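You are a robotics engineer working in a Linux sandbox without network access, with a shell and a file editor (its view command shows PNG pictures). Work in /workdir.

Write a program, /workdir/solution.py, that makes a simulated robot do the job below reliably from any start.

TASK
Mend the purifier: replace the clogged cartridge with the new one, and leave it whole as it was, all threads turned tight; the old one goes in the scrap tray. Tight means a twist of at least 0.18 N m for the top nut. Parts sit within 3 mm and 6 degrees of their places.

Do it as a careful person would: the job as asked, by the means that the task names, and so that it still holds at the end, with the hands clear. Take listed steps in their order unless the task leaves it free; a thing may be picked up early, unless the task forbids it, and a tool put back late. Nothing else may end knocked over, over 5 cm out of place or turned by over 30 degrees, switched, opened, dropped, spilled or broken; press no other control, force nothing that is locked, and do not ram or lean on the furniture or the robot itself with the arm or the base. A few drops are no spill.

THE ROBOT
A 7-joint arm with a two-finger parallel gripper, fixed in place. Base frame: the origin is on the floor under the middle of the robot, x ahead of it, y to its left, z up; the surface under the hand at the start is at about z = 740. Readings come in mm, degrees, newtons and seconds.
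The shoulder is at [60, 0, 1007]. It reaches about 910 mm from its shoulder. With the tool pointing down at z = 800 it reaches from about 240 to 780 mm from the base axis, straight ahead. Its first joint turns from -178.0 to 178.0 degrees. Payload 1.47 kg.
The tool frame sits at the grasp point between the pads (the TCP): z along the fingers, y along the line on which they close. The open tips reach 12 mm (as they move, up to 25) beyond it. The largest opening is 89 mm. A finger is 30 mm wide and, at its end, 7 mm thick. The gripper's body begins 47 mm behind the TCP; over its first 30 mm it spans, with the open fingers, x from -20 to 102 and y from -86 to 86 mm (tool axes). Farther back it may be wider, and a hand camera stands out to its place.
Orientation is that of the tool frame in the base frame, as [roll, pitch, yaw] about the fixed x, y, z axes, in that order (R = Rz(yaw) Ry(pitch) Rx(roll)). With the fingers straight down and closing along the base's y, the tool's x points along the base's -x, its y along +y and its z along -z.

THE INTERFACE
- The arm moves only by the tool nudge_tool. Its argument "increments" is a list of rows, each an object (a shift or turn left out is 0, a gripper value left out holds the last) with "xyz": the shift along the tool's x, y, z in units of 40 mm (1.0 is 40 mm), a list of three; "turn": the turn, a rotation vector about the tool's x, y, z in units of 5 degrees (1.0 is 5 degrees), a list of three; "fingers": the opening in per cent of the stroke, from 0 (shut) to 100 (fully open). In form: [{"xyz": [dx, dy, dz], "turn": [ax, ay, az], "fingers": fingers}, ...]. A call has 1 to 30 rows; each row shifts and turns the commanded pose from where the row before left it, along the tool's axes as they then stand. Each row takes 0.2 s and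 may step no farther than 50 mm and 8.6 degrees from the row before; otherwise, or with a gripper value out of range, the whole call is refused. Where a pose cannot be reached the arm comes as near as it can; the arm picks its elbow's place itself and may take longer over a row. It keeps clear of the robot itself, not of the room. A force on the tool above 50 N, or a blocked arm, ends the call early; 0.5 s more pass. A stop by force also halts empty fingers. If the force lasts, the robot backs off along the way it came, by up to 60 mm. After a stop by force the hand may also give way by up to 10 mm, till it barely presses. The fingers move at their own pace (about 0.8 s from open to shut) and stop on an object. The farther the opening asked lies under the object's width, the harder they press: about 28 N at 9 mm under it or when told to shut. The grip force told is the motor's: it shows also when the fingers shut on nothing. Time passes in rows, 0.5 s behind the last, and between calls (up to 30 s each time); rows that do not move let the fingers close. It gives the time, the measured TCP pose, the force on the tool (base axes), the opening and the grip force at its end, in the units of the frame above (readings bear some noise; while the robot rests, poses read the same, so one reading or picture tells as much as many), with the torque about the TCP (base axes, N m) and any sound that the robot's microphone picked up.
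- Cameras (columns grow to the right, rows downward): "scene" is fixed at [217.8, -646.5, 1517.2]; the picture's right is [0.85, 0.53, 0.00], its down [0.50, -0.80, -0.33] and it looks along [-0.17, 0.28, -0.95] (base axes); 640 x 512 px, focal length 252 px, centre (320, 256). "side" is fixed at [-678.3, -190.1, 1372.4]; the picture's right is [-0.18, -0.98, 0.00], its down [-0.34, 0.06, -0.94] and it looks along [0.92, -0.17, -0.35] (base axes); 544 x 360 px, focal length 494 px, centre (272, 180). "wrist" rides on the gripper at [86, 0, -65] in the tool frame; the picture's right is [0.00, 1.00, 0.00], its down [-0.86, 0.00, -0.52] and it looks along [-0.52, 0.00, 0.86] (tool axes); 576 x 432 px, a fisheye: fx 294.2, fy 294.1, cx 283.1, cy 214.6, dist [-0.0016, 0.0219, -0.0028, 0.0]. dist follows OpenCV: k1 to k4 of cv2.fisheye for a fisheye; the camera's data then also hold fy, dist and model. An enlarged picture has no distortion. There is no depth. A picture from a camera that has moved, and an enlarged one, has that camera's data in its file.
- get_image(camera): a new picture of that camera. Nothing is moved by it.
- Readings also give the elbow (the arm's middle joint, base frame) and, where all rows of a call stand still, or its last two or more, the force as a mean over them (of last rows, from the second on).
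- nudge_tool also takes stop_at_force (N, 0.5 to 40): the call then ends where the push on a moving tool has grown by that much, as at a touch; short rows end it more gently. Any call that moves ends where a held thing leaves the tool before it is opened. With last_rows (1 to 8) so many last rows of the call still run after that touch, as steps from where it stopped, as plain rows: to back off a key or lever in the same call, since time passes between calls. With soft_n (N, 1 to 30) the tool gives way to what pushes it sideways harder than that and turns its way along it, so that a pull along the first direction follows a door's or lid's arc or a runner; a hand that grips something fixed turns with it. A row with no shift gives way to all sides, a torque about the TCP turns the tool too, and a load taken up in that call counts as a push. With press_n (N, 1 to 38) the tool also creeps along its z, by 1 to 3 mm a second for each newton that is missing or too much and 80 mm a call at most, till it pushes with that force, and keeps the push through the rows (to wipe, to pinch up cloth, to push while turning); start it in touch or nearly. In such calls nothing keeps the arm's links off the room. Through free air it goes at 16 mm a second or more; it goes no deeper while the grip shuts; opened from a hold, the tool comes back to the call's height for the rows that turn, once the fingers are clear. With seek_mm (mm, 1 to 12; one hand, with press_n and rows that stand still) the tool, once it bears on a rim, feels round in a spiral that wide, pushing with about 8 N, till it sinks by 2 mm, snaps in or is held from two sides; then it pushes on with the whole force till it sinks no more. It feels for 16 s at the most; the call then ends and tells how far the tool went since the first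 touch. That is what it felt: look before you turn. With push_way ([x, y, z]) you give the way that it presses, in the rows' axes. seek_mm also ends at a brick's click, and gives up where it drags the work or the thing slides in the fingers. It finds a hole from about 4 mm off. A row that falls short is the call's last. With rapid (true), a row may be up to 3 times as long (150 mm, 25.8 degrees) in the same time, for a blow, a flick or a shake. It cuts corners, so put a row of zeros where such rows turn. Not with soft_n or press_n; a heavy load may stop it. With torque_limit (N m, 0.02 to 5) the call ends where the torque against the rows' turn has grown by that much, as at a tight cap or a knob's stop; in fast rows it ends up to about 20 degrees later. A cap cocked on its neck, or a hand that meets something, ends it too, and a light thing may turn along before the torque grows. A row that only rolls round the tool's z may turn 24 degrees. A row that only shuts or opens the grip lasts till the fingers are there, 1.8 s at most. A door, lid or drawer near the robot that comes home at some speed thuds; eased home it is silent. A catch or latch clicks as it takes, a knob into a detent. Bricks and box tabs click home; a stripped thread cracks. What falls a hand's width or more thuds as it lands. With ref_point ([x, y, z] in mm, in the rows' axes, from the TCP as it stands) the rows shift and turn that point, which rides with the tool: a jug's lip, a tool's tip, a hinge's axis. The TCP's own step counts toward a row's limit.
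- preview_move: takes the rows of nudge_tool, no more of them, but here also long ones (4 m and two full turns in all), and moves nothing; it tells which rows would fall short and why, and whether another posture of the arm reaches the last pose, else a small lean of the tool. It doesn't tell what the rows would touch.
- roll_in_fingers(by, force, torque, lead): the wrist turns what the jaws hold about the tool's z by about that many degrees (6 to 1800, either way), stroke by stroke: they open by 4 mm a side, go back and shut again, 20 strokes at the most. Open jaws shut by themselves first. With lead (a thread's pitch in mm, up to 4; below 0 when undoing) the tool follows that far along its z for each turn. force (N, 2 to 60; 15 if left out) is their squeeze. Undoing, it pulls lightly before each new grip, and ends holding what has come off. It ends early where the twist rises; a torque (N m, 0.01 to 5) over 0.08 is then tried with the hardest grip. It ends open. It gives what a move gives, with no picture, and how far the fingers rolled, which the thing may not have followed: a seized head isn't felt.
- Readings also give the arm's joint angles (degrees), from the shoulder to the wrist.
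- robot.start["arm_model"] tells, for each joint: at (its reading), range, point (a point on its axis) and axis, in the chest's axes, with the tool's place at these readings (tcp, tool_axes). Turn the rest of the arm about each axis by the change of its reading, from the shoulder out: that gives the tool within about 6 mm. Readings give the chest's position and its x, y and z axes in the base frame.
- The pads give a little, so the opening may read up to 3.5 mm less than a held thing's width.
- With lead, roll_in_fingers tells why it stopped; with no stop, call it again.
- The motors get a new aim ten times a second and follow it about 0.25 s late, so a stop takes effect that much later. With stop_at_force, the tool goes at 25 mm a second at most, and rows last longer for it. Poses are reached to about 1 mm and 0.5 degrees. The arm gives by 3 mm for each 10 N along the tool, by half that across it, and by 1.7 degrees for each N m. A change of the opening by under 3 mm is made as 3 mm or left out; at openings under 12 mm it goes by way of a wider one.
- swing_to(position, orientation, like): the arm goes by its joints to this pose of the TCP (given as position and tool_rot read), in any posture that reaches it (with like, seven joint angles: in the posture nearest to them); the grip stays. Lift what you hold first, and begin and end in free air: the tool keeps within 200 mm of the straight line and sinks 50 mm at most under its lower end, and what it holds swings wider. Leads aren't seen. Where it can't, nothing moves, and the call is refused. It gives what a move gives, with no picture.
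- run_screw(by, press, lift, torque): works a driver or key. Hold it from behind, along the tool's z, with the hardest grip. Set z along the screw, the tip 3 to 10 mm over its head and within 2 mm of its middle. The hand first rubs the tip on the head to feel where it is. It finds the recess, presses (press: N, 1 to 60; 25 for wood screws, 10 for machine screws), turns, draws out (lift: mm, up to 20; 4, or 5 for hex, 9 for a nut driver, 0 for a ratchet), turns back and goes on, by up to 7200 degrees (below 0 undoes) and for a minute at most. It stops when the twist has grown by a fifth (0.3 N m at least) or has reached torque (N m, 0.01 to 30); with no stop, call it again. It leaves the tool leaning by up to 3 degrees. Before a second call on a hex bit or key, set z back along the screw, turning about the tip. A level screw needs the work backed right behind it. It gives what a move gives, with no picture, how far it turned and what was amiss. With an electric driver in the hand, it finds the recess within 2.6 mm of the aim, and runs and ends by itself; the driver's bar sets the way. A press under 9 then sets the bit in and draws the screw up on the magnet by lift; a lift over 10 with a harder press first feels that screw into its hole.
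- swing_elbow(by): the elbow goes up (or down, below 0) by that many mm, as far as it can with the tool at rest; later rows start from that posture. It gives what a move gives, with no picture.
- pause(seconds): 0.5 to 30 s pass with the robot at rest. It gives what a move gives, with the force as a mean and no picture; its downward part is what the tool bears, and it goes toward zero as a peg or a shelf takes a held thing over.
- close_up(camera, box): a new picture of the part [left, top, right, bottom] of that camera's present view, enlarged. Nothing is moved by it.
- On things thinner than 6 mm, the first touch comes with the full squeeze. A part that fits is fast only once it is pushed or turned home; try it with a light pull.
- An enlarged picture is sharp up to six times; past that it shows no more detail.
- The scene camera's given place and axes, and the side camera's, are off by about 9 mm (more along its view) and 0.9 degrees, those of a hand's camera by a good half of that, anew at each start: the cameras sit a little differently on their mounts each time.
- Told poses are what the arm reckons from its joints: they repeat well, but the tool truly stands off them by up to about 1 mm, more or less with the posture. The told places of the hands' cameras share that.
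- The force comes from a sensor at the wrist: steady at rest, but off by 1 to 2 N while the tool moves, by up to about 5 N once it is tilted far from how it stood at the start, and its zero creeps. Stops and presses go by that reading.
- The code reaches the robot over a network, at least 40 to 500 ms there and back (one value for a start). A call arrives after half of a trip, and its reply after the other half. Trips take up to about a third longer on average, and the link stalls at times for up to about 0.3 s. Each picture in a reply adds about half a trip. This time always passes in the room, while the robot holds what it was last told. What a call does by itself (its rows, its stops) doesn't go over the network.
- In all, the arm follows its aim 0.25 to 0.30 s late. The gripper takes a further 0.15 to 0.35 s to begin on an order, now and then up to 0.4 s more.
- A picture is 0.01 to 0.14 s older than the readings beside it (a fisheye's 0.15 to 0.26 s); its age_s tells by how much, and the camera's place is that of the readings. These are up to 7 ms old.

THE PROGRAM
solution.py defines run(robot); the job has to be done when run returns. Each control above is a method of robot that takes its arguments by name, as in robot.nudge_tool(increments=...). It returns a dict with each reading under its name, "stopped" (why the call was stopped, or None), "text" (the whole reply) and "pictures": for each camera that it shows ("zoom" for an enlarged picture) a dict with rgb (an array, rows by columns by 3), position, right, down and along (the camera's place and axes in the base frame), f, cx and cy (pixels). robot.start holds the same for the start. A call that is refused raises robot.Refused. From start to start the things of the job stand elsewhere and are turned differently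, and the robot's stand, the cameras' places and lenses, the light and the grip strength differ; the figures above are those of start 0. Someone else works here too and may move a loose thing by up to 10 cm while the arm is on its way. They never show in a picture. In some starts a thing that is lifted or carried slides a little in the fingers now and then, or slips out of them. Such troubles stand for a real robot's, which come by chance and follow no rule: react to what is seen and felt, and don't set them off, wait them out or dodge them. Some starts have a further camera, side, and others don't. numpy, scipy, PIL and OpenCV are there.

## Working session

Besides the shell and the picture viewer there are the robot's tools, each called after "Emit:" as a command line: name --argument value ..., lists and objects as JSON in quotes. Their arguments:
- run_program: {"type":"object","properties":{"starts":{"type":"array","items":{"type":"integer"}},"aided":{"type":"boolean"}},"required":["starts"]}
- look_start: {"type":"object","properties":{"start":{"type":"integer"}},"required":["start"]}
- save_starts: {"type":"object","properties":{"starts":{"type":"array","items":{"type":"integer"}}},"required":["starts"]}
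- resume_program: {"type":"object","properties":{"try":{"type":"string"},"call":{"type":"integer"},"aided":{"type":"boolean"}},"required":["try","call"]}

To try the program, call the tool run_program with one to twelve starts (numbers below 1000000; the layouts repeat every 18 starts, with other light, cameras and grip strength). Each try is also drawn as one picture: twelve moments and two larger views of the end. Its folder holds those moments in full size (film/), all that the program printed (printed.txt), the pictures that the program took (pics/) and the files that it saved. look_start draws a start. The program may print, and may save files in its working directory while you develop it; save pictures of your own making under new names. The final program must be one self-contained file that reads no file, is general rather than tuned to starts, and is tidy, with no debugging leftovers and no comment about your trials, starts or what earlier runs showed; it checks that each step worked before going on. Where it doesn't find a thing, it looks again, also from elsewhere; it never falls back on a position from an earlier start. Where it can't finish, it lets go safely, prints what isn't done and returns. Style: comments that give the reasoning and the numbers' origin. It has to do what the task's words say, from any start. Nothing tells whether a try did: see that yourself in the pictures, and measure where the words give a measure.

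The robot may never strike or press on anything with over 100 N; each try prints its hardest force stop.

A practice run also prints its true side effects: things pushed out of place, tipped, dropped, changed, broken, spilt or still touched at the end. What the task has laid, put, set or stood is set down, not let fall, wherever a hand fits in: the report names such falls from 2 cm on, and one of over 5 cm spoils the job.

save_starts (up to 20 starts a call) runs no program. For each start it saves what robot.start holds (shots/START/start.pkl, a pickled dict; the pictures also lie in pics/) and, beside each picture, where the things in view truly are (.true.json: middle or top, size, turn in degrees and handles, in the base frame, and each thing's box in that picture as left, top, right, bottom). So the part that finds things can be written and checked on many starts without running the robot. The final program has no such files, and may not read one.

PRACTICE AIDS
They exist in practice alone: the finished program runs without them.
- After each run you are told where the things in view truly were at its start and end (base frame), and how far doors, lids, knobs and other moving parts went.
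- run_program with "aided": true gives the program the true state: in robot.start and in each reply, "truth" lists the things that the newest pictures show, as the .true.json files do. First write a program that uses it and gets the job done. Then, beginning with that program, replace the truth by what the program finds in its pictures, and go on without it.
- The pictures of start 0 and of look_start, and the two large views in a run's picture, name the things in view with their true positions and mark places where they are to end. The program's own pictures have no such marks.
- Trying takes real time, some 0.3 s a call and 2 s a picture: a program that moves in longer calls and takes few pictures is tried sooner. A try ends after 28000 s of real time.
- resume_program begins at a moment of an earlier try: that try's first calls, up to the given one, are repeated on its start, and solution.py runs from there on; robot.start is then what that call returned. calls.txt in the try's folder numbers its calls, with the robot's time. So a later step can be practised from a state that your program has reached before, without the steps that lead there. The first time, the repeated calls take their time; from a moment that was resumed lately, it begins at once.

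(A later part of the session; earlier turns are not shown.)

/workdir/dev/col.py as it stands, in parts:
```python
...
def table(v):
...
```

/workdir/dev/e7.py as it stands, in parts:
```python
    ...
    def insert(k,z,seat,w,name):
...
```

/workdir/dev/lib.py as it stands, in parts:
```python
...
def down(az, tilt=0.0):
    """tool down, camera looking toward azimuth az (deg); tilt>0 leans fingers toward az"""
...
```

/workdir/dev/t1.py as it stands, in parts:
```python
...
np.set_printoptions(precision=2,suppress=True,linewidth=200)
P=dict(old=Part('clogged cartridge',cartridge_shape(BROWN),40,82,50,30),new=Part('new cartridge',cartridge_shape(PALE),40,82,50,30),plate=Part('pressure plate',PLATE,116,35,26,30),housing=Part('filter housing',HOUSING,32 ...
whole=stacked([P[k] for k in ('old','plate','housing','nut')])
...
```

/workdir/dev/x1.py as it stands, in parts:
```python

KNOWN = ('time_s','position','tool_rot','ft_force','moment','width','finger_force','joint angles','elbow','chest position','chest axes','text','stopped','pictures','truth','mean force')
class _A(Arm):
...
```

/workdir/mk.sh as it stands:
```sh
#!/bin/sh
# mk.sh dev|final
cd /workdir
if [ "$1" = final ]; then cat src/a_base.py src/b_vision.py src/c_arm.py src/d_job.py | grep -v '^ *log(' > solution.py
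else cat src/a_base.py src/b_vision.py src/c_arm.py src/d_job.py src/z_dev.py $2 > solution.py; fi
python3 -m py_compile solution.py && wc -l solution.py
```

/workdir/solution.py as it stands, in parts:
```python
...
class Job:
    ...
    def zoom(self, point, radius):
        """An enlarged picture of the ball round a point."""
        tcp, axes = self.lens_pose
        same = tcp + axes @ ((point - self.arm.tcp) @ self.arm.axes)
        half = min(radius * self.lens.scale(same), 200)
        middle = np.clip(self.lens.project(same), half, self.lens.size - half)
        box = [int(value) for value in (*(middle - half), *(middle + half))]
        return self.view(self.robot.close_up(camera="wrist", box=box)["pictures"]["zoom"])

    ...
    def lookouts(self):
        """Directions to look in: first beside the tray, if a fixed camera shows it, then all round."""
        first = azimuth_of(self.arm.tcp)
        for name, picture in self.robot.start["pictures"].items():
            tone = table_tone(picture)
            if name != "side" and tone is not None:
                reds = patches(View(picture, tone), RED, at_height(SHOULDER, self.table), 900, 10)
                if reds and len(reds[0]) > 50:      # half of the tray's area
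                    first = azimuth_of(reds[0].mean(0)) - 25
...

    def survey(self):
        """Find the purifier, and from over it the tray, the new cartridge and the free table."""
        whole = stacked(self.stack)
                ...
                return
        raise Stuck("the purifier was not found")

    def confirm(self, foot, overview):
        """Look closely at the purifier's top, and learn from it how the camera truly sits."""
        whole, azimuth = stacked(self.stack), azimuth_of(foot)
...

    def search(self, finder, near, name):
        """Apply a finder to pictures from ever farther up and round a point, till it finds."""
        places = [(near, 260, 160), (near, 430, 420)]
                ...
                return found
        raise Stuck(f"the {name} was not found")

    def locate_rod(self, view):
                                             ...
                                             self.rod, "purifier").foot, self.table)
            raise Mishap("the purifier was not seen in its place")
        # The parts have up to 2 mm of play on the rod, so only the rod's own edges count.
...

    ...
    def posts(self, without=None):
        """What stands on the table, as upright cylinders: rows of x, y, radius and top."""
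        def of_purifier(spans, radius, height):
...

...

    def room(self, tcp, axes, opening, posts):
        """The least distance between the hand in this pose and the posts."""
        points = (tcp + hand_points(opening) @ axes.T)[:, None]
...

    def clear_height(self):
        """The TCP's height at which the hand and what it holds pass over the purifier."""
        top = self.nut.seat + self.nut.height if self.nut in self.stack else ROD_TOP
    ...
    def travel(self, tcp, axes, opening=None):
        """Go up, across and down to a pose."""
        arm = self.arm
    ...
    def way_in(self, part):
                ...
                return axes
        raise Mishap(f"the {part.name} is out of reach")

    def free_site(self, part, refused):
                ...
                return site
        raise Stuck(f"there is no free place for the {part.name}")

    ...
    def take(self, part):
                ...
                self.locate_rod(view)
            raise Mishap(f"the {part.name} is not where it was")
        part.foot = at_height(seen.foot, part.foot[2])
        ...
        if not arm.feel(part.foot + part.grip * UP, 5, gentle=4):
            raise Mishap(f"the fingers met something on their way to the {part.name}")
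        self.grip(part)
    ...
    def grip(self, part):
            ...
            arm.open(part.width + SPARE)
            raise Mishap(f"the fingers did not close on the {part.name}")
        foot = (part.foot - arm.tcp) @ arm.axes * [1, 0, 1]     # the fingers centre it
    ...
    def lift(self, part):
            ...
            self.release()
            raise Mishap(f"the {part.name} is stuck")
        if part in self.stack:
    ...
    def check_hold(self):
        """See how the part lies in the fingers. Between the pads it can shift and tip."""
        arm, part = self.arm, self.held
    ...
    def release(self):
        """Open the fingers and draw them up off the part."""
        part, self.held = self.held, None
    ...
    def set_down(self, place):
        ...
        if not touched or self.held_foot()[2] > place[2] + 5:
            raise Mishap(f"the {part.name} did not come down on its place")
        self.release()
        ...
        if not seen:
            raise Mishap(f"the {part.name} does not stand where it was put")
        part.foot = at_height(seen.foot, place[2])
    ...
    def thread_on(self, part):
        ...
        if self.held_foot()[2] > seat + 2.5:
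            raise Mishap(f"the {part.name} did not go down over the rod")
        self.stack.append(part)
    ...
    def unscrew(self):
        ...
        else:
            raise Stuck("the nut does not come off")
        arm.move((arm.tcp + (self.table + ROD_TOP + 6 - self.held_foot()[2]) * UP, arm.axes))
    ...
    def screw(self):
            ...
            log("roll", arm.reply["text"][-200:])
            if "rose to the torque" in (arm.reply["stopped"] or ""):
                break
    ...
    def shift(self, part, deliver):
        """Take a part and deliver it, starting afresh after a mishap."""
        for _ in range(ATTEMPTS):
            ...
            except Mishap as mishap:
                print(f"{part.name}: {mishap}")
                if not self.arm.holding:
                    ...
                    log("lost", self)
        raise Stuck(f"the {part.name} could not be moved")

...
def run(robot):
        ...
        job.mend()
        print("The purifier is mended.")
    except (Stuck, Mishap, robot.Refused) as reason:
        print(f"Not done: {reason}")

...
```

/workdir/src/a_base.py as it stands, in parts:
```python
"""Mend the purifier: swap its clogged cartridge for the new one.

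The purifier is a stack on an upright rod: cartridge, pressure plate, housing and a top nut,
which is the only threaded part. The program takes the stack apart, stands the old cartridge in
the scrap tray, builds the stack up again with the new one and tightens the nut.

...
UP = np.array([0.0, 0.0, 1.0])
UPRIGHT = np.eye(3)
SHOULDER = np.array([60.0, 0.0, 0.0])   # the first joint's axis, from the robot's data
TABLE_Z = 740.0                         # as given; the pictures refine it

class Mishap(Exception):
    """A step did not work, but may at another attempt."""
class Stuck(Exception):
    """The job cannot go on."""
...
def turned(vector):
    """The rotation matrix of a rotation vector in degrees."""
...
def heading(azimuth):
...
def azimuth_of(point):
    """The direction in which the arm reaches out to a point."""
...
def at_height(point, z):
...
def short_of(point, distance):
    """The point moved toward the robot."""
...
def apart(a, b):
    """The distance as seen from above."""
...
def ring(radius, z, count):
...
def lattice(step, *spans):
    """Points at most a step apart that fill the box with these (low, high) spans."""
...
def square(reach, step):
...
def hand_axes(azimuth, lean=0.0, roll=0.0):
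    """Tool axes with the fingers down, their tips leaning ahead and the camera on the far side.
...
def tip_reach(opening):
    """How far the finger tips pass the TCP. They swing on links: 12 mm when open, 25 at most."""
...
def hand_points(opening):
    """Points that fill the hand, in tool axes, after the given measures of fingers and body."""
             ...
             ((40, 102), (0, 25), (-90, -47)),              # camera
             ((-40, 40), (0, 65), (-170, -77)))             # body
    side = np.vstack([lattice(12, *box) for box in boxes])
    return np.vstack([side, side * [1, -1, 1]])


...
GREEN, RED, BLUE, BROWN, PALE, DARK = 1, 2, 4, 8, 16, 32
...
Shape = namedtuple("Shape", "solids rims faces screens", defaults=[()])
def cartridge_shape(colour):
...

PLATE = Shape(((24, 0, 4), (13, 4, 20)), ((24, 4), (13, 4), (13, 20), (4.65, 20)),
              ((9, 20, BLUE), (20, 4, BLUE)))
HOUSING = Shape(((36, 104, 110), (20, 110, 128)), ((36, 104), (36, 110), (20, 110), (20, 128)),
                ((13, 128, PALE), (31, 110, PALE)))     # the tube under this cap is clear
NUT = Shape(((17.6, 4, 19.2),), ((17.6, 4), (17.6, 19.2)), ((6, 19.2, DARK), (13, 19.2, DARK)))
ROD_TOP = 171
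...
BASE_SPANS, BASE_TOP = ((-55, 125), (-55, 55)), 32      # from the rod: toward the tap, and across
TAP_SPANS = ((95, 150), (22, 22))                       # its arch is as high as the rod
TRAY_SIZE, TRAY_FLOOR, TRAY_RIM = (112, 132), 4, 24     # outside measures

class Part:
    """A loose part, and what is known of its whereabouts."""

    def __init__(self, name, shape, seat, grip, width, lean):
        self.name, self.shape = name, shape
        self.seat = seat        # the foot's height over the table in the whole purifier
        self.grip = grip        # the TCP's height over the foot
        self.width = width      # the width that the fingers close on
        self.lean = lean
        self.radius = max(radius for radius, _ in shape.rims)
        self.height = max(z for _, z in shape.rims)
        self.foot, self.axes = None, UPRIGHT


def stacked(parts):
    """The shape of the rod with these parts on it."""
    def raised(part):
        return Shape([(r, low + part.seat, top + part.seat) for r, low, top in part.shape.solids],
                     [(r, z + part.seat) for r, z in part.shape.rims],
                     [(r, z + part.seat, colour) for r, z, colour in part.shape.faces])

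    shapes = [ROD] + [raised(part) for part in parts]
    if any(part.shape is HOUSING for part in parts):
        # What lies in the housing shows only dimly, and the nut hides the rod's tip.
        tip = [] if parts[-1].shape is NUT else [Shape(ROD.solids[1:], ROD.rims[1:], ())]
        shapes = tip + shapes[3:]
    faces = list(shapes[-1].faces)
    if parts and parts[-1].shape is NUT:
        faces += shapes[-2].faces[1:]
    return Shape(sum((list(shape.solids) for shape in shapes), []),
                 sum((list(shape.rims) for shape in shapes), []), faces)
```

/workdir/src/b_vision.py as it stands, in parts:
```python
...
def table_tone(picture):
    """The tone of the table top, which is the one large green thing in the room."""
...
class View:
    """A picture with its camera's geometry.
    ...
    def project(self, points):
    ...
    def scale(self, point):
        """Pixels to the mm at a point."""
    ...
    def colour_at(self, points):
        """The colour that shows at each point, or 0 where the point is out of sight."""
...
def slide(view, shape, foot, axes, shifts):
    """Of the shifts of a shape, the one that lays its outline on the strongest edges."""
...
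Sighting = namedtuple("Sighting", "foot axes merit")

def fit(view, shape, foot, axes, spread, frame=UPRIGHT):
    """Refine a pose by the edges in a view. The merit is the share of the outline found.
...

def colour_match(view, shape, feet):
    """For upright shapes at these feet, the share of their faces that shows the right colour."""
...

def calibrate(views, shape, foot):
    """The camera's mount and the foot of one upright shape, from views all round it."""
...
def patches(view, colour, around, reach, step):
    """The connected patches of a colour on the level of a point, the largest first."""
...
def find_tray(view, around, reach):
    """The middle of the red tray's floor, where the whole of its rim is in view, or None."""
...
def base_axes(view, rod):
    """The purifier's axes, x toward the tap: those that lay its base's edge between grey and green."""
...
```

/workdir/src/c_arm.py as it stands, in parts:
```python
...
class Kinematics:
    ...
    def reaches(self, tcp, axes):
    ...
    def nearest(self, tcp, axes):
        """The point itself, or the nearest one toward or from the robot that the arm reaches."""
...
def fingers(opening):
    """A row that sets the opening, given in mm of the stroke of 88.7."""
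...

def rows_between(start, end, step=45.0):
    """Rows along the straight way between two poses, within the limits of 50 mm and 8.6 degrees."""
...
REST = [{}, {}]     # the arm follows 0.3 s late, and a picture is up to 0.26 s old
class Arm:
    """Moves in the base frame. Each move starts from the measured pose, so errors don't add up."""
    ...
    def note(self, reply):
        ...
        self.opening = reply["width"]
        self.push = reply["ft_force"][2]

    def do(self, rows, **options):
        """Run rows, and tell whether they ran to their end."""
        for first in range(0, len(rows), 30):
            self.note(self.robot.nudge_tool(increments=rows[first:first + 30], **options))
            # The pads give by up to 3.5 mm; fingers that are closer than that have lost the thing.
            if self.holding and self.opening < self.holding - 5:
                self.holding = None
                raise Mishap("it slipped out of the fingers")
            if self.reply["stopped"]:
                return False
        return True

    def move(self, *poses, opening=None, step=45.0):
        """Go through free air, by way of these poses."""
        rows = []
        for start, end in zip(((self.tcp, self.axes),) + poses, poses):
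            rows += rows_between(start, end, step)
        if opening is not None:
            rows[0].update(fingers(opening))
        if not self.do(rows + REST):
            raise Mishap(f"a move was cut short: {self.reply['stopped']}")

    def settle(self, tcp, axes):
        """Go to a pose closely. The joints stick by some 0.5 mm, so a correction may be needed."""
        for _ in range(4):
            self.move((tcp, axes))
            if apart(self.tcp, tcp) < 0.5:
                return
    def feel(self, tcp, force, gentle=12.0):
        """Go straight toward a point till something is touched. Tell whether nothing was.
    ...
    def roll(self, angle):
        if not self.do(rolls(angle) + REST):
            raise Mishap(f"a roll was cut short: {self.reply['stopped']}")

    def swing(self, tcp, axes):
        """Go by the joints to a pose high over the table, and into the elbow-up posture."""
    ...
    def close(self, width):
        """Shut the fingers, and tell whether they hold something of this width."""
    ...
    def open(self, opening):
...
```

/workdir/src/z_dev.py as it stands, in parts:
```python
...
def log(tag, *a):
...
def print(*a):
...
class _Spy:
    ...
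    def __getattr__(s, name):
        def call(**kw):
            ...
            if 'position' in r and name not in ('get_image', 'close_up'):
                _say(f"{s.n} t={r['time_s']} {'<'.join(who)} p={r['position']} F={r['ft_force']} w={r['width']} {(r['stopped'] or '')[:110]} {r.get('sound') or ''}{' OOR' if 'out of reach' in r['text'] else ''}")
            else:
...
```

```bash
cd /workdir && mkdir -p old && cp -r src old/src_013 && python3 - <<'EOF'
import re
def sub(path, a, b):
    s = open(path).read(); assert s.count(a) == 1, (path, a, s.count(a)); open(path, 'w').write(s.replace(a, b))

A = 'src/a_base.py'
sub(A, '''             ((-40, 40), (0, 65), (-170, -77)))             # body
    side = np.vstack([lattice(12, *box) for box in boxes])
''', '''             ((-40, 40), (0, 65), (-170, -77)))             # body
    wrist = lattice(30, (-125, 45), (0, 60), (-300, -200))  # round the arm's sixth joint
    side = np.vstack([lattice(12, *box) for box in boxes] + [wrist])
''')
sub(A, '''PLATE = Shape(((24, 0, 4), (13, 4, 20)), ((24, 4), (13, 4), (13, 20), (4.65, 20)),
''', '''PLATE = Shape(((24, 0, 4), (13, 4, 20)), ((24, 0), (24, 4), (13, 4), (13, 20), (4.65, 20)),
''')
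s = open(A).read()
i, j = s.index('class Part:'), s.index('def stacked(')
s = s[:i] + '''class Part:
    """A loose part, and what is known of its whereabouts."""

    def __init__(self, name, shape, seat, grip, width, lean, belt, tilts):
        self.name, self.shape = name, shape
        self.seat = seat        # the foot's height over the table in the whole purifier
        self.grip = grip        # the TCP's height over the foot
        self.width = width      # the width that the fingers close on
        self.lean = lean        # the hand's, in that grip
        self.belt = belt        # the heights between which it is that wide
        self.tilts = tilts      # those at which it can come to rest after a fall
        self.radius = max(radius for radius, _ in shape.rims)
        self.height = max(z for _, z in shape.rims)
        self.foot, self.axes = None, UPRIGHT
        self.fallen = False     # whether it is unknown which way up it is

    def middle(self):
        return self.foot + self.axes[:, 2] * self.height / 2

    def overhang(self, axes):
        """How far the part reaches below its foot when it is turned this way."""
        cosine = axes[2, 2]
        sine = math.sqrt(max(0.0, 1 - cosine ** 2))
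        return max(r * sine - z * cosine for r, z in (*self.shape.rims, (self.radius, self.belt[0]), (0, 0)))

    def foot_on(self, place, axes):
        """Where its foot is when it rests this way with its middle over a place."""
        return at_height(place - axes[:, 2] * self.height / 2, place[2] + self.overhang(axes))


''' + s[j:]
open(A, 'w').write(s)

B = 'src/b_vision.py'
s = open(B).read()
i, j = s.index('def colour_match('), s.index('def calibrate(')
s = s[:i] + '''def colour_match(view, shape, feet, axes):
    """For a shape at each of these feet, the share of its faces that shows the right colour."""
    shares = []
    for radius, z, colour in shape.faces:
        shown = view.colour_at(feet[:, None] + ring(radius, z, 8) @ axes.T)
        shares.append((shown & colour > 0).sum(1) / np.maximum((shown > 0).sum(1), 6))
    return np.mean(shares, 0)


def find(view, shape, around, reach, least=0.5, axes=UPRIGHT):
    """The best sighting of a shape with its foot near a point and on its level, or None."""
    feet = around + square(reach, 4)
    match = colour_match(view, shape, feet, axes)
    feet, match = feet[match > 0.6], match[match > 0.6]
    # A thing stands out where its colour ends beyond its widest rim; the leaflet's paper doesn't.
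    radius, z = max(shape.rims)
    beyond = view.colour_at(feet[:, None] + ring(radius + 6, z, 12) @ axes.T)
    match += 0.5 * (beyond & shape.faces[-1][2] == 0).mean(1)
    spread = (5, 5, 1, 0, 0, 8 if abs(axes[2, 2]) < 0.9 else 0)     # a lying thing has a heading
    best = None
    for _ in range(12):
        if not len(feet):
            break
        guess = feet[match.argmax()]
        seen = fit(view, shape, slide(view, shape, guess, axes, square(10, 1))[1], axes, spread)
        seen = Sighting(at_height(seen.foot, around[2]), seen.axes,
                        seen.merit * colour_match(view, shape, seen.foot[None], seen.axes)[0])
        if seen.merit >= least and (best is None or seen.merit > best.merit):
            best = seen
        others = apart(feet, guess) > 12
        feet, match = feet[others], match[others]
    return best


''' + s[j:]
open(B, 'w').write(s)

C = 'src/c_arm.py'
sub(C, '''            self.note(self.robot.nudge_tool(increments=rows[first:first + 30], **options))
            # The pads give by up to 3.5 mm; fingers that are closer than that have lost the thing.
            if self.holding and self.opening < self.holding - 5:
                self.holding = None
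                raise Mishap("it slipped out of the fingers")
            if self.reply["stopped"]:
                return False
        return True
''', '''            self.note(self.robot.nudge_tool(increments=rows[first:first + 30], **options))
            # The pads give by up to 3.5 mm; fingers that are closer than that have lost the thing.
            if self.holding and (self.opening < self.holding - 5 or "left the tool" in self.stopped):
                self.holding = None
                raise Mishap("it slipped out of the fingers")
            if self.stopped:
                return False
        return True
''')
sub(C, '''        self.push = reply["ft_force"][2]
''', '''        self.push = reply["ft_force"][2]
        self.stopped = reply["stopped"] or ""
''')
sub(C, '''    def move(self, *poses, opening=None, step=45.0):
        """Go through free air, by way of these poses."""
        rows = []
        for start, end in zip(((self.tcp, self.axes),) + poses, poses):
            rows += rows_between(start, end, step)
''', '''    def move(self, *poses, opening=None):
        """Go through free air, by way of these poses; with a load, at half the speed."""
        rows = []
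        for start, end in zip(((self.tcp, self.axes),) + poses, poses):
            rows += rows_between(start, end, 22 if self.holding else 45)
''')
sub(C, "def rows_between(start, end, step=45.0):", "def rows_between(start, end, step):")
sub(C, '''was cut short: {self.reply['stopped']}")

    def settle''', '''was cut short: {self.stopped}")

    def settle''')
sub(C, '''            raise Mishap(f"a roll was cut short: {self.reply['stopped']}")
''', '''            raise Mishap(f"a roll was cut short: {self.stopped}")

    def seek(self):
        """Feel for the hole with a thing that bears on its rim, then ease off the 8 N push."""
        self.do(REST, press_n=8, seek_mm=7, push_way=(-UP @ self.axes).tolist())
        self.move((self.tcp + 2.5 * UP, self.axes))

    def twist(self, **arguments):
        """Turn the thing between the fingers for up to a minute, and tell by how much."""
        self.holding = None
        self.note(self.robot.roll_in_fingers(force=28, **arguments))
        if "hold nothing" in self.stopped:
            raise Mishap("there is nothing between the fingers")
        return abs(self.reply["fingers rolled"])
''')
sub(C, "        for _ in range(4):\n            self.move((tcp, axes))\n            if apart(self.tcp, tcp) < 0.5:",
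       "        for _ in range(3):\n            self.move((tcp, axes))\n            if apart(self.tcp, tcp) < 0.7:")
EOF
cat > src/d_job.py <<'EOF'
# ----------------------------------------------------------------------------------------- job

HOVER = 45          # with the TCP so high over a thing, the finger tips clear it by 20 mm
SPARE = 16          # the fingers open by so much more than a part's width
STAND_OFF = 75      # from so far short of a place, the camera sees it past the held part
STEEPEST = 60       # the lean at which the wrist still clears the table, with the tips on it
PITCH = 1.25        # the rod is 8 mm thick, with a metric thread
THREAD_TOP = 167    # the nut's boss takes 4 mm of the rod before its thread begins
TIGHT = 0.4         # N m: twice what is asked for, since the wrist's reading is noisy
ATTEMPTS = 8


class Job:
    def __init__(self, robot):
        self.robot, self.arm = robot, Arm(robot)
        # Leaning by 30 degrees, the hand keeps its body clear of the rod and its camera looks
        # straight down. The nut is held upright, to be turned by the last joint. Each grip is
        # as deep as the rod, or what lies under the part, allows.
        self.old, self.new = (
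            Part(name, cartridge_shape(colour), 40, 82, 49.6, 30, (0, 76), (90,))
            for name, colour in (("clogged cartridge", BROWN), ("new cartridge", PALE)))
        self.plate = Part("pressure plate", PLATE, 116, 35, 26, 30, (0, 4), (124.5, 180))
        self.housing = Part("housing", HOUSING, 32, 100, 72, 30, (0, 110), (90, 180))
        self.nut = Part("top nut", NUT, 160, 26.5, 35.4, 0, (4, 19), (90, 180))
        self.parts = [self.old, self.new, self.plate, self.housing, self.nut]
        self.stack = [self.old, self.plate, self.housing, self.nut]
        self.table = TABLE_Z
        self.rod = self.base_axes = self.tray = None
        self.held = self.hold = None        # the part in the hand, and its pose in tool axes
        self.mount = np.zeros(6)
        self.tone = table_tone(robot.start["pictures"]["wrist"])
        self.lens = View(robot.start["pictures"]["wrist"], None)
        self.lens_pose = self.arm.tcp, self.arm.axes
        self.floor_plan = None

    # ---- looking

    def view(self, picture):
        if self.tone is None:
            self.tone = table_tone(picture)
        hand = self.arm.tcp, self.arm.axes, self.arm.opening
        return View(picture, np.zeros(3) if self.tone is None else self.tone, self.mount, hand)

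    def wide(self):
        return self.view(self.robot.get_image(camera="wrist")["pictures"]["wrist"])

    def zoom(self, point, radius):
        """An enlarged picture of the ball round a point."""
        tcp, axes = self.lens_pose
        same = tcp + axes @ ((point - self.arm.tcp) @ self.arm.axes)
        half = min(radius * self.lens.scale(same), 200)
        middle = np.clip(self.lens.project(same), half, self.lens.size - half)
        box = [int(value) for value in (*(middle - half), *(middle + half))]
        return self.view(self.robot.close_up(camera="wrist", box=box)["pictures"]["zoom"])

    def look_down(self, point, height):
        """Bring the camera straight over a point, or as near as the arm gets."""
        axes = hand_axes(azimuth_of(point), 30)
        self.travel(at_height(short_of(point, 42), self.table + height), axes)   # camera's offset

    def lookouts(self):
        """Directions to look in: first beside the tray, if a fixed camera shows it, then all round."""
        first = azimuth_of(self.arm.tcp)
        for name, picture in self.robot.start["pictures"].items():
            tone = table_tone(picture)
            if name != "side" and tone is not None:
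                reds = patches(View(picture, tone), RED, at_height(SHOULDER, self.table), 900, 10)
                if reds and len(reds[0]) > 50:      # half of the tray's area
                    first = azimuth_of(reds[0].mean(0)) - 25
                    break
        return [first + turn for turn in (0, 45, -45, 90, -90) if abs(first + turn) < 130]

    def survey(self):
        """Find the purifier, and from over it the tray, the new cartridge and the free table."""
        whole = stacked(self.stack)
        for azimuth in self.lookouts():
            # From 530 mm over the table, the camera takes in all of it that the arm can reach.
            self.arm.swing(at_height(SHOULDER + 480 * heading(azimuth), self.table + 430),
                           hand_axes(azimuth, 30))
            view = self.wide()
            seen = find(view, whole, at_height(view.eye, self.table), 420, least=0.4)
            if seen and self.confirm(seen.foot, view):
                return
        raise Stuck("the purifier was not found")

    def confirm(self, foot, overview):
        """Look closely at the purifier's top, and learn from it how the camera truly sits."""
        whole, azimuth = stacked(self.stack), azimuth_of(foot)
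        top = self.nut.seat + self.nut.height
        self.arm.move((short_of(foot, 30) + (top + 56) * UP, hand_axes(azimuth, 30)))
        views = [self.zoom(foot + top * UP, 70)]
        sightings = [find(views[0], whole, foot + rise * UP, 25, least=0.4) for rise in (-8, -4, 0, 4, 8)]
        seen = best_of(sightings)
        if not seen:
            return False
        # The camera's error turns with the hand, while the purifier stays: that tells them apart.
        foot = at_height(seen.foot, self.table)
        self.arm.move((short_of(foot, 20) + (top + 36) * UP, hand_axes(azimuth)))
        for roll in (0, -120, 240):
            if roll:
                self.arm.roll(roll)
            views.append(self.zoom(foot + self.nut.seat * UP, 62))
        self.arm.roll(-120)
        seen, mount = calibrate([overview] + views, whole, foot)
        if seen.merit < 0.4:
            return False
        self.mount, self.rod, self.table = mount, seen.foot, seen.foot[2]
        self.base_axes = base_axes(overview, self.rod)
        self.floor_plan = overview
        self.tray = find_tray(overview, self.rod, 600)
        seen = find(overview, self.new.shape, self.rod, 500)
        self.new.foot = seen and seen.foot
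        return True

    def search(self, finder, near, name):
        """Apply a finder to pictures from ever farther up and round a point, till it finds."""
        places = [(near, 260, 160), (near, 430, 420)]
        for turn in (0, -30, 30, -60, 60):
            places.append((SHOULDER + 520 * heading(azimuth_of(self.rod) + turn), 430, 420))
        for point, height, reach in places:
            self.look_down(point, height)
            found = finder(self.wide(), at_height(point, self.table), reach)
            if found is not None:
                return found
        raise Stuck(f"the {name} was not found")

    def check_rod(self, view):
        """See in a close view that the purifier stands where it did; follow it if not."""
        def finder(view, around, reach):
            return find(view, stacked(self.stack), around, reach, least=0.35)

        seen = finder(view, self.rod, 12)
        if not seen:
            self.rod = self.search(finder, self.rod, "purifier").foot
            raise Mishap("the purifier was not seen in its place")
        # The parts have up to 2 mm of play on the rod, and one view errs by 1 mm.
        if apart(seen.foot, self.rod) > 3:
            self.rod = seen.foot

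    def locate(self, part):
        """Find a loose part, and which way up it is."""
        def finder(view, around, reach):
            return find(view, part.shape, around, reach)

        seen = self.search(finder, self.rod if part.foot is None else part.foot, part.name)
        part.foot, part.axes = seen.foot, seen.axes

    def sight(self, part):
        """Look closely at a part from just over it. Tell whether it is where it was thought."""
        view = self.zoom(part.foot + part.axes[:, 2] * part.height, part.radius + 35)
        seen = find(view, part.shape, part.foot, 12, least=0.4, axes=part.axes)
        if seen:
            part.foot = seen.foot
        elif part in self.stack:
            self.check_rod(view)
        return seen is not None

    # ---- keeping clear

    def posts(self, without=None):
        """What stands on the table, as upright cylinders: rows of x, y, radius and top."""
        def of_purifier(spans, radius, height):
            places = self.rod[:2] + lattice(2 * radius / 1.5, *spans) @ self.base_axes[:2, :2].T
            return [(*place, radius, self.table + height) for place in places]

        inner = [(low + 12, high - 12) for low, high in BASE_SPANS]
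        posts = of_purifier(inner, 17, BASE_TOP) + of_purifier(TAP_SPANS, 9, ROD_TOP)
        posts.append((*self.rod[:2], self.housing.radius, self.table + ROD_TOP))
        if self.tray is not None:
            posts.append((*self.tray[:2], math.hypot(*TRAY_SIZE) / 2, self.table + TRAY_RIM))
        for part in self.parts:
            if part not in (*self.stack, self.held, without) and part.foot is not None:
                posts.append((*part.middle()[:2], part.radius, part.foot[2] + part.height))
        return np.array(posts)

    def room(self, tcp, axes, opening, posts):
        """The least distance between the hand in this pose and the posts."""
        points = (tcp + hand_points(opening) @ axes.T)[:, None]
        return np.maximum(apart(points, posts) - posts[:, 2], points[..., 2] - posts[:, 3]).min()

    def clear_height(self, axes):
        """The TCP's height at which the hand and what it holds pass over the purifier."""
        top = self.nut.seat + self.nut.height if self.nut in self.stack else ROD_TOP
        below = 27 if self.held is None else max(27, self.hang(axes))    # 27: the finger tips
        return self.table + top + 10 + below

    def travel(self, tcp, axes, opening=None):
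        """Go up, across and down to a pose."""
        arm = self.arm
        level = max(self.clear_height(arm.axes), self.clear_height(axes))
        way = [(arm.model.nearest(at_height(tcp, max(level, tcp[2])), axes), axes),
               (arm.model.nearest(tcp, axes), axes)]
        if arm.tcp[2] < level - 2:
            way.insert(0, (arm.model.nearest(at_height(arm.tcp, level), arm.axes), arm.axes))
        arm.move(*way, opening=opening)

    def straighten(self):
        """Long turning lets the elbow drift sideways: bring it up again, high over the purifier."""
        if abs(self.arm.reply["joint angles"][2]) > 20:
            self.look_down(self.arm.tcp, 260)
            self.arm.swing(self.arm.tcp, self.arm.axes)

    def way_in(self, part):
        """The best grip on a part that the arm reaches and that leaves room for the hand."""
        posts = self.posts(without=part)
        on_rod = apart(part.foot, self.rod) < 10

        def worth(grip):
            room = 15 if on_rod else self.room(grip.tcp, grip.axes, grip.width + SPARE, posts)
            return min(room, 15) - grip.cost

        for grip in sorted(grips(part), key=worth, reverse=True):
            if self.arm.model.reaches(grip.tcp, grip.axes):
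                return grip
        raise Mishap(f"the {part.name} is out of reach")

    def free_sites(self):
        """Places for the held part on the bare table, the nearest to the purifier first."""
        part, posts = self.held, self.posts()
        sites = self.rod + square(400, 20)
        reach = apart(sites, SHOULDER)
        sites = sites[(reach > 440) & (reach < 600)]    # within reach at every lean that is used
        for other in self.parts:
            # Fingers and links span up to 86 mm to a side; 140 also leaves room for the neighbour.
            if other is not part and other not in self.stack and other.foot is not None:
                sites = sites[apart(sites, other.middle()) > 140]
        sites = sites[(apart(sites[:, None], posts) - posts[:, 2]).min(1) > part.radius + 40]
        shown = self.floor_plan.colour_at(sites[:, None] + np.vstack([ring(r, 0, 16) for r in (20, 45, 70)]))
        sites = sites[((shown == GREEN) | (shown == 0)).mean(1) > 0.97]
        tried = []
        for site in sorted(sites, key=lambda site: apart(site, self.rod)):
            if all(apart(site, other) > 60 for other in tried) and \
                    self.room(*self.pose_for(site), self.arm.opening + SPARE, posts) > 25:
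                tried.append(site)
                yield site

    # ---- holding

    def take(self, part):
        """Get a part into the hand, upright and in its proper grip, and lift it."""
        # An upturned part takes two quarter turns, and one that lies awkwardly one move more.
        for _ in range(5):
            self.straighten()
            if part in self.stack:
                part.foot, part.axes = self.rod + part.seat * UP, UPRIGHT
            else:
                self.locate(part)
            grip = self.way_in(part)
            self.pick(part, grip)
            if grip.proper:
                return
            self.put_aside(part)
        raise Mishap(f"the {part.name} does not stay upright")

    def pick(self, part, grip):
        arm = self.arm
        top = part.foot[2] + part.overhang(-part.axes)
        if apart(part.foot, self.rod) < 10:
            top = max(top, self.table + ROD_TOP)
        self.travel(at_height(grip.tcp, top + HOVER), grip.axes, grip.width + SPARE)
        thought = part.foot
        if not self.sight(part):
            raise Mishap(f"the {part.name} is not where it was")
        tcp = grip.tcp + part.foot - thought
        arm.settle(at_height(tcp, top + HOVER - 12), grip.axes)
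        if not arm.feel(tcp, 5, gentle=4):
            raise Mishap(f"the fingers met something on their way to the {part.name}")
        if part is self.nut and part in self.stack:
            self.unscrew()
        if not arm.close(grip.width):
            raise Mishap(f"the fingers did not close on the {part.name}")
        foot = (part.foot - arm.tcp) @ arm.axes * [1, 0, 1]     # the fingers centre it
        self.held, self.hold = part, Sighting(foot, arm.axes.T @ part.axes, 1.0)
        if part in self.stack:
            self.stack.remove(part)
        if not arm.feel(arm.tcp + 6 * UP, 6):
            self.release()
            raise Mishap(f"the {part.name} is stuck")
        if apart(part.foot, self.rod) < 10:
            self.draw_off()

    def draw_off(self):
        """Lift the held part straight off the rod. It may slide down in the fingers meanwhile."""
        arm = self.arm
        for _ in range(3):
            missing = self.table + ROD_TOP + 8 - self.underside()
            if missing < 3:
                return
            arm.move((arm.tcp + missing * UP, arm.axes))
            self.check_hold()

    def hang(self, axes):
        """How far the held part reaches below the TCP with the hand turned this way."""
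        return self.held.overhang(axes @ self.hold.axes) - (axes @ self.hold.foot)[2]

    def underside(self):
        return self.arm.tcp[2] - self.hang(self.arm.axes)

    def check_hold(self):
        """See how the part lies in the fingers. Between the pads it can shift and tip."""
        arm, part = self.arm, self.held
        foot, axes = arm.tcp + arm.axes @ self.hold.foot, arm.axes @ self.hold.axes
        view = self.zoom(foot + axes @ (part.height * UP), part.radius + 25)
        tries = []
        for tip in range(-30, 31, 6):
            tipped = turned(tip * arm.axes[:, 1]) @ axes
            start = foot + (axes - tipped) @ (part.height * UP)
            shifts = lattice(1.5, (-21, 21), (0, 0), (-9, 24)) @ arm.axes.T
            score, start = slide(view, part.shape, start, tipped, shifts)
            tries.append((score, start, tipped))
        same = fit(view, part.shape, foot, axes, (2, 0.5, 2, 0, 0, 0), arm.axes)
        moved = max((fit(view, part.shape, start, tipped, (3, 0.5, 3, 0, 5, 0), arm.axes)
                     for _, start, tipped in sorted(tries, key=lambda entry: -entry[0])[:3]),
                    key=lambda seen: seen.merit)
        log("hold", part.name, same, moved, foot, axes, arm)
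        # One view errs by up to 3 mm along its line of sight, so smaller shifts are not believed.
        if moved.merit > max(same.merit + 0.15, 0.5) and np.linalg.norm(moved.foot - foot) > 4:
            self.hold = Sighting((moved.foot - arm.tcp) @ arm.axes, arm.axes.T @ moved.axes, moved.merit)

    def pose_for(self, place):
        """The hand's pose that holds the part on a place, as nearly upright as it can."""
        axis = self.hold.axes[:, 2]
        lean = (math.degrees(math.atan2(axis[0], -axis[2])) + 90) % 360 - 90
        axes = hand_axes(azimuth_of(place), min(lean, STEEPEST))
        return self.held.foot_on(place, axes @ self.hold.axes) - axes @ self.hold.foot, axes

    def carry(self, place):
        self.travel(*self.pose_for(place))

    def lower(self, level):
        """Lower the held part till it bears on something, and tell how far over a level that is."""
        if self.arm.feel(self.arm.tcp + (level - 7 - self.underside()) * UP, 4, gentle=14):
            raise Mishap(f"there is nothing under the {self.held.name}")
        log("gap", self.held.name, self.underside() - level)
        return self.underside() - level

    def release(self):
        """Open the fingers and draw them up off the part."""
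        arm, part = self.arm, self.held
        part.foot, part.axes = arm.tcp + arm.axes @ self.hold.foot, arm.axes @ self.hold.axes
        self.held = None
        arm.open(arm.opening + SPARE)
        top = part.foot[2] + part.overhang(-part.axes)
        arm.move((arm.model.nearest(at_height(arm.tcp, top + HOVER), arm.axes), arm.axes))

    def set_down(self, place):
        """Put the held part on a flat place."""
        part = self.held
        self.carry(place + 35 * UP)
        # At the steepest lean the finger tips meet the table up to 10 mm before a flat part.
        if self.lower(place[2]) > 12:
            self.check_hold()
            if self.underside() > place[2] + 12:
                raise Mishap(f"the {part.name} did not come down on its place")
        self.release()
        part.fallen = part.axes[2, 2] < 0.98
        if not part.fallen:
            part.foot, part.axes = at_height(part.foot, place[2]), UPRIGHT
            if not self.sight(part):
                raise Mishap(f"the {part.name} does not stand where it was put")

    # ---- the steps

    def put_aside(self, part):
        for _, site in zip(range(5), self.free_sites()):
            self.carry(short_of(site, STAND_OFF) + (ROD_TOP + 10) * UP)
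            shown = self.wide().colour_at(site + np.vstack([ring(r, 0, 24) for r in (10, 25, 40)]))
            if ((shown == GREEN) | (shown == 0)).mean() > 0.9:
                return self.set_down(site)
        raise Stuck(f"there is no free place for the {part.name}")

    def scrap(self, part):
        def finder(view, around, reach):
            return find_tray(view, around, reach + 100)

        near = self.rod if self.tray is None else self.tray
        # The whole tray shows past the cartridge from twice the usual stand-off.
        self.carry(at_height(short_of(near, 2 * STAND_OFF), self.table + ROD_TOP + 10))
        self.tray = finder(self.wide(), at_height(near, self.table), 160)
        if self.tray is None:
            self.tray = self.search(finder, short_of(near, STAND_OFF), "scrap tray")
        self.set_down(self.tray)

    def thread_on(self, part):
        """Lower the held part over the rod on to its seat, and screw it home if it is the nut."""
        arm, tip = self.arm, self.table + ROD_TOP
        self.carry(at_height(short_of(self.rod, STAND_OFF), tip + 10))
        self.check_rod(self.zoom(at_height(self.rod, tip - 40), 75))
        self.check_hold()
        self.carry(at_height(self.rod, tip + 10))
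        arm.settle(*self.pose_for(at_height(self.rod, tip + 8)))
        # On the rod's tip even the nut stays 4 mm too high.
        level = self.table + (THREAD_TOP if part is self.nut else part.seat)
        if self.lower(level) > 2:
            arm.seek()
            if self.lower(level) > 2.5:
                self.check_hold()
        if self.underside() > level + 2.5:
            self.draw_off()
            self.put_aside(part)
            raise Mishap(f"the {part.name} did not go down over the rod")
        if part is self.nut:
            self.screw()
        else:
            self.release()
        part.foot, part.axes = self.rod + part.seat * UP, UPRIGHT
        if not self.sight(part):
            raise Mishap(f"the {part.name} does not sit in its place")
        self.stack.append(part)

    def unscrew(self):
        """Undo the nut between the fingers, till it comes off its thread."""
        for _ in range(6):      # a call turns it by about 1000 degrees, and it needs 2200
            self.arm.twist(by=-1800, lead=-PITCH)
            log("roll", self.arm.reply["fingers rolled"], self.arm.reply["strokes"])
            if "come off" in self.arm.stopped:
                self.nut.foot = self.arm.tcp - self.nut.grip * UP
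                return
        raise Mishap("the nut does not come off")

    def screw(self):
        """Run the held nut down its thread and tighten it."""
        arm, nut = self.arm, self.nut
        self.held, nut.foot = None, self.rod + THREAD_TOP * UP
        angle = 0
        for _ in range(5):
            angle += arm.twist(by=1800, lead=PITCH, torque=TIGHT)
            log("roll", self.arm.reply["fingers rolled"], self.arm.reply["strokes"])
            if "rose to the torque" in arm.stopped:
                break
        else:
            raise Mishap("the nut does not take its thread")
        if angle / 360 * PITCH < THREAD_TOP - nut.seat - 2:
            self.stack.append(nut)
            raise Mishap("the nut is tight before it is down")
        # A fresh grip at the full depth must not get it any farther.
        arm.settle(self.rod + (nut.seat + nut.grip) * UP, arm.axes)
        for _ in range(3):
            if arm.twist(by=180, lead=PITCH, torque=TIGHT) < 30 and "rose to the torque" in arm.stopped:
                break
        else:
            self.stack.append(nut)
            raise Mishap("the nut does not get tight")
        arm.open(nut.width + 2 * SPARE)
        arm.move((arm.tcp + 20 * UP, arm.axes))
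        self.travel(self.rod + (nut.seat + nut.height + HOVER) * UP, hand_axes(azimuth_of(self.rod), 30))

    def shift(self, part, deliver):
        """Take a part and deliver it, starting afresh after a mishap."""
        for _ in range(ATTEMPTS):
            try:
                if self.held is not part:
                    self.take(part)
                return deliver(part)
            except Mishap as mishap:
                print(f"{part.name}: {mishap}")
                if self.held and not self.arm.holding:
                    part.foot, part.axes, part.fallen = at_height(self.arm.tcp, self.table), UPRIGHT, True
                    self.held = None
                if not self.held:
                    self.arm.open(88)
        raise Stuck(f"the {part.name} could not be moved")

    def mend(self):
        self.survey()
        for part in (self.nut, self.housing, self.plate):
            self.shift(part, self.put_aside)
        self.shift(self.old, self.scrap)
        for part in (self.new, self.plate, self.housing, self.nut):
            self.shift(part, self.thread_on)


def run(robot):
    job = Job(robot)
    try:
        job.mend()
        print("The purifier is mended.")
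    except (Stuck, Mishap, robot.Refused) as reason:
        print(f"Not done: {reason}")
EOF
python3 - <<'EOF'
A='/workdir/src/a_base.py'
s=open(A).read()
s=s.replace('''def stacked(parts):''','''Grip = namedtuple("Grip", "tcp axes width proper cost")


def grips(part):
    """The ways to grip a part as it stands or lies. A cost counts like as many mm less of room.

    A part that has fallen over is gripped with the hand leaning back, and the camera toward the
    part's top: leaning ahead then turns it toward upright.
    """
    axis, outward = part.axes[:, 2], azimuth_of(part.foot)
    turns = {turn: abs(turn) / 20 for turn in range(-80, 81, 20)}
    low, high = part.belt
    if axis[2] > 0.9:
        along, width, leans = part.grip, part.width, {part.lean: 0, 45: 6}
    else:
        # It is taken by its widest belt, 12 mm from the end that the hand's body must pass.
        inset = min(12, (high - low) / 2)
        along, width, leans = low + inset, 2 * part.radius, {-30: 0, -15: 3, 0: 6, 25: 9}
        if axis[2] > -0.9:
            # The last joint lacks a few degrees of a half turn; the fingers then line the part up.
            turn = (math.degrees(math.atan2(axis[1], axis[0])) - outward + 180) % 360 - 180
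            along, turns = high - inset, {np.clip(turn, -168, 168): 0}
    point, floor = part.foot + along * axis, part.foot[2] - part.overhang(part.axes)
    for lean, lean_cost in leans.items():
        for turn, turn_cost in turns.items():
            axes = hand_axes(outward + turn, lean)
            # The hand stays back as far as keeps the corners of the tips 2 mm off the floor.
            corner = point[2] + tip_reach(width) * axes[2, 2] - 15 * abs(axes[2, 0])
            back = max(0, (floor + 2 - corner) / -axes[2, 2])
            proper = axis[2] > 0.9 and (lean == 0 or part.lean > 0)
            yield Grip(point - back * axes[:, 2], axes, width, proper, lean_cost + turn_cost)


def stacked(parts):''')
open(A,'w').write(s)
B='/workdir/src/b_vision.py'
s=open(B).read()
s=s.replace('''def fit(view, shape, foot''','''def best_of(sightings):
    return max((seen for seen in sightings if seen), key=lambda seen: seen.merit, default=None)


def fit(view, shape, foot''')
open(B,'w').write(s)
EOF
./mk.sh dev; grep -n "stopped" src/c_arm.py | head -20; python3 -c "
import pickle
s,c=pickle.load(open('/workdir/runs/013_start6/calls.pkl','rb')); print([k for k in s])"
```

```text
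1245 solution.py
88:        self.stopped = reply["stopped"] or ""
95:            if self.holding and (self.opening < self.holding - 5 or "left the tool" in self.stopped):
98:            if self.stopped:
110:            raise Mishap(f"a move was cut short: {self.stopped}")
135:            raise Mishap(f"a roll was cut short: {self.stopped}")
146:        if "hold nothing" in self.stopped:
['stopped', 'text', 'time_s', 'position', 'tool_rot', 'ft_force', 'moment', 'width', 'finger_force', 'joint angles', 'elbow', 'chest position', 'chest axes', 'truth', 'pictures', 'arm_model']
```

```bash
cd /workdir && grep -h OOR runs/013*/log.txt | cut -c1-200 | head -5; python3 - <<'EOF'
def sub(path, a, b):
    s = open(path).read(); assert s.count(a) == 1, (path, a, s.count(a)); open(path, 'w').write(s.replace(a, b))
D='/workdir/src/d_job.py'
sub(D,'''        if seen:
            part.foot = seen.foot
        elif part in self.stack:
            self.check_rod(view)
''','''        # The nut's flutes blur its outline by 2 mm in so close a view.
        if seen and (part is not self.nut or apart(seen.foot, part.foot) > 3):
            part.foot = seen.foot
        if not seen and part in self.stack:
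            self.check_rod(view)
''')
sub(D,'''                    part.foot, part.axes, part.fallen = at_height(self.arm.tcp, self.table), UPRIGHT, True
                    self.held = None
                if not self.held:
                    self.arm.open(88)
''','''                    self.held, part.foot, part.axes = None, at_height(self.arm.tcp, self.table), UPRIGHT
                if not self.held:
                    part.fallen = True
                    self.arm.open(88)
''')
sub(D,'''            return find(view, part.shape, around, reach)

        seen''','''            return find(view, part.shape, around, reach) or \\
                find(view, part.shape, self.rod + part.seat * UP, 4)

        seen''')
Z='/workdir/src/z_dev.py'
sub(Z,"{(r['stopped'] or '')[:110]}","{(r['stopped'] or '')[:90]} {r.get('the tool went since the first touch') or ''}")
EOF
./mk.sh dev && python3 dev/replay.py 013_start7 | tail -3
```

```text
217 t=404.4 move<settle<thread_on<shift p=[432.5, -569.7, 941.3] F=[-0.2, -0.7, -0.2] w=34.7   OOR
1247 solution.py
calls 13, real 3 s
END 13 swing_to {'position': [707.2, 48.8, 925.7], 'like': [5.459586044922152, 38.14702267249003, -1.7235518984480656, 69.99578072785266, 1.0389394428083993, 71.61633909636704, 149.80719278730612], 'orientation': [-1
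```

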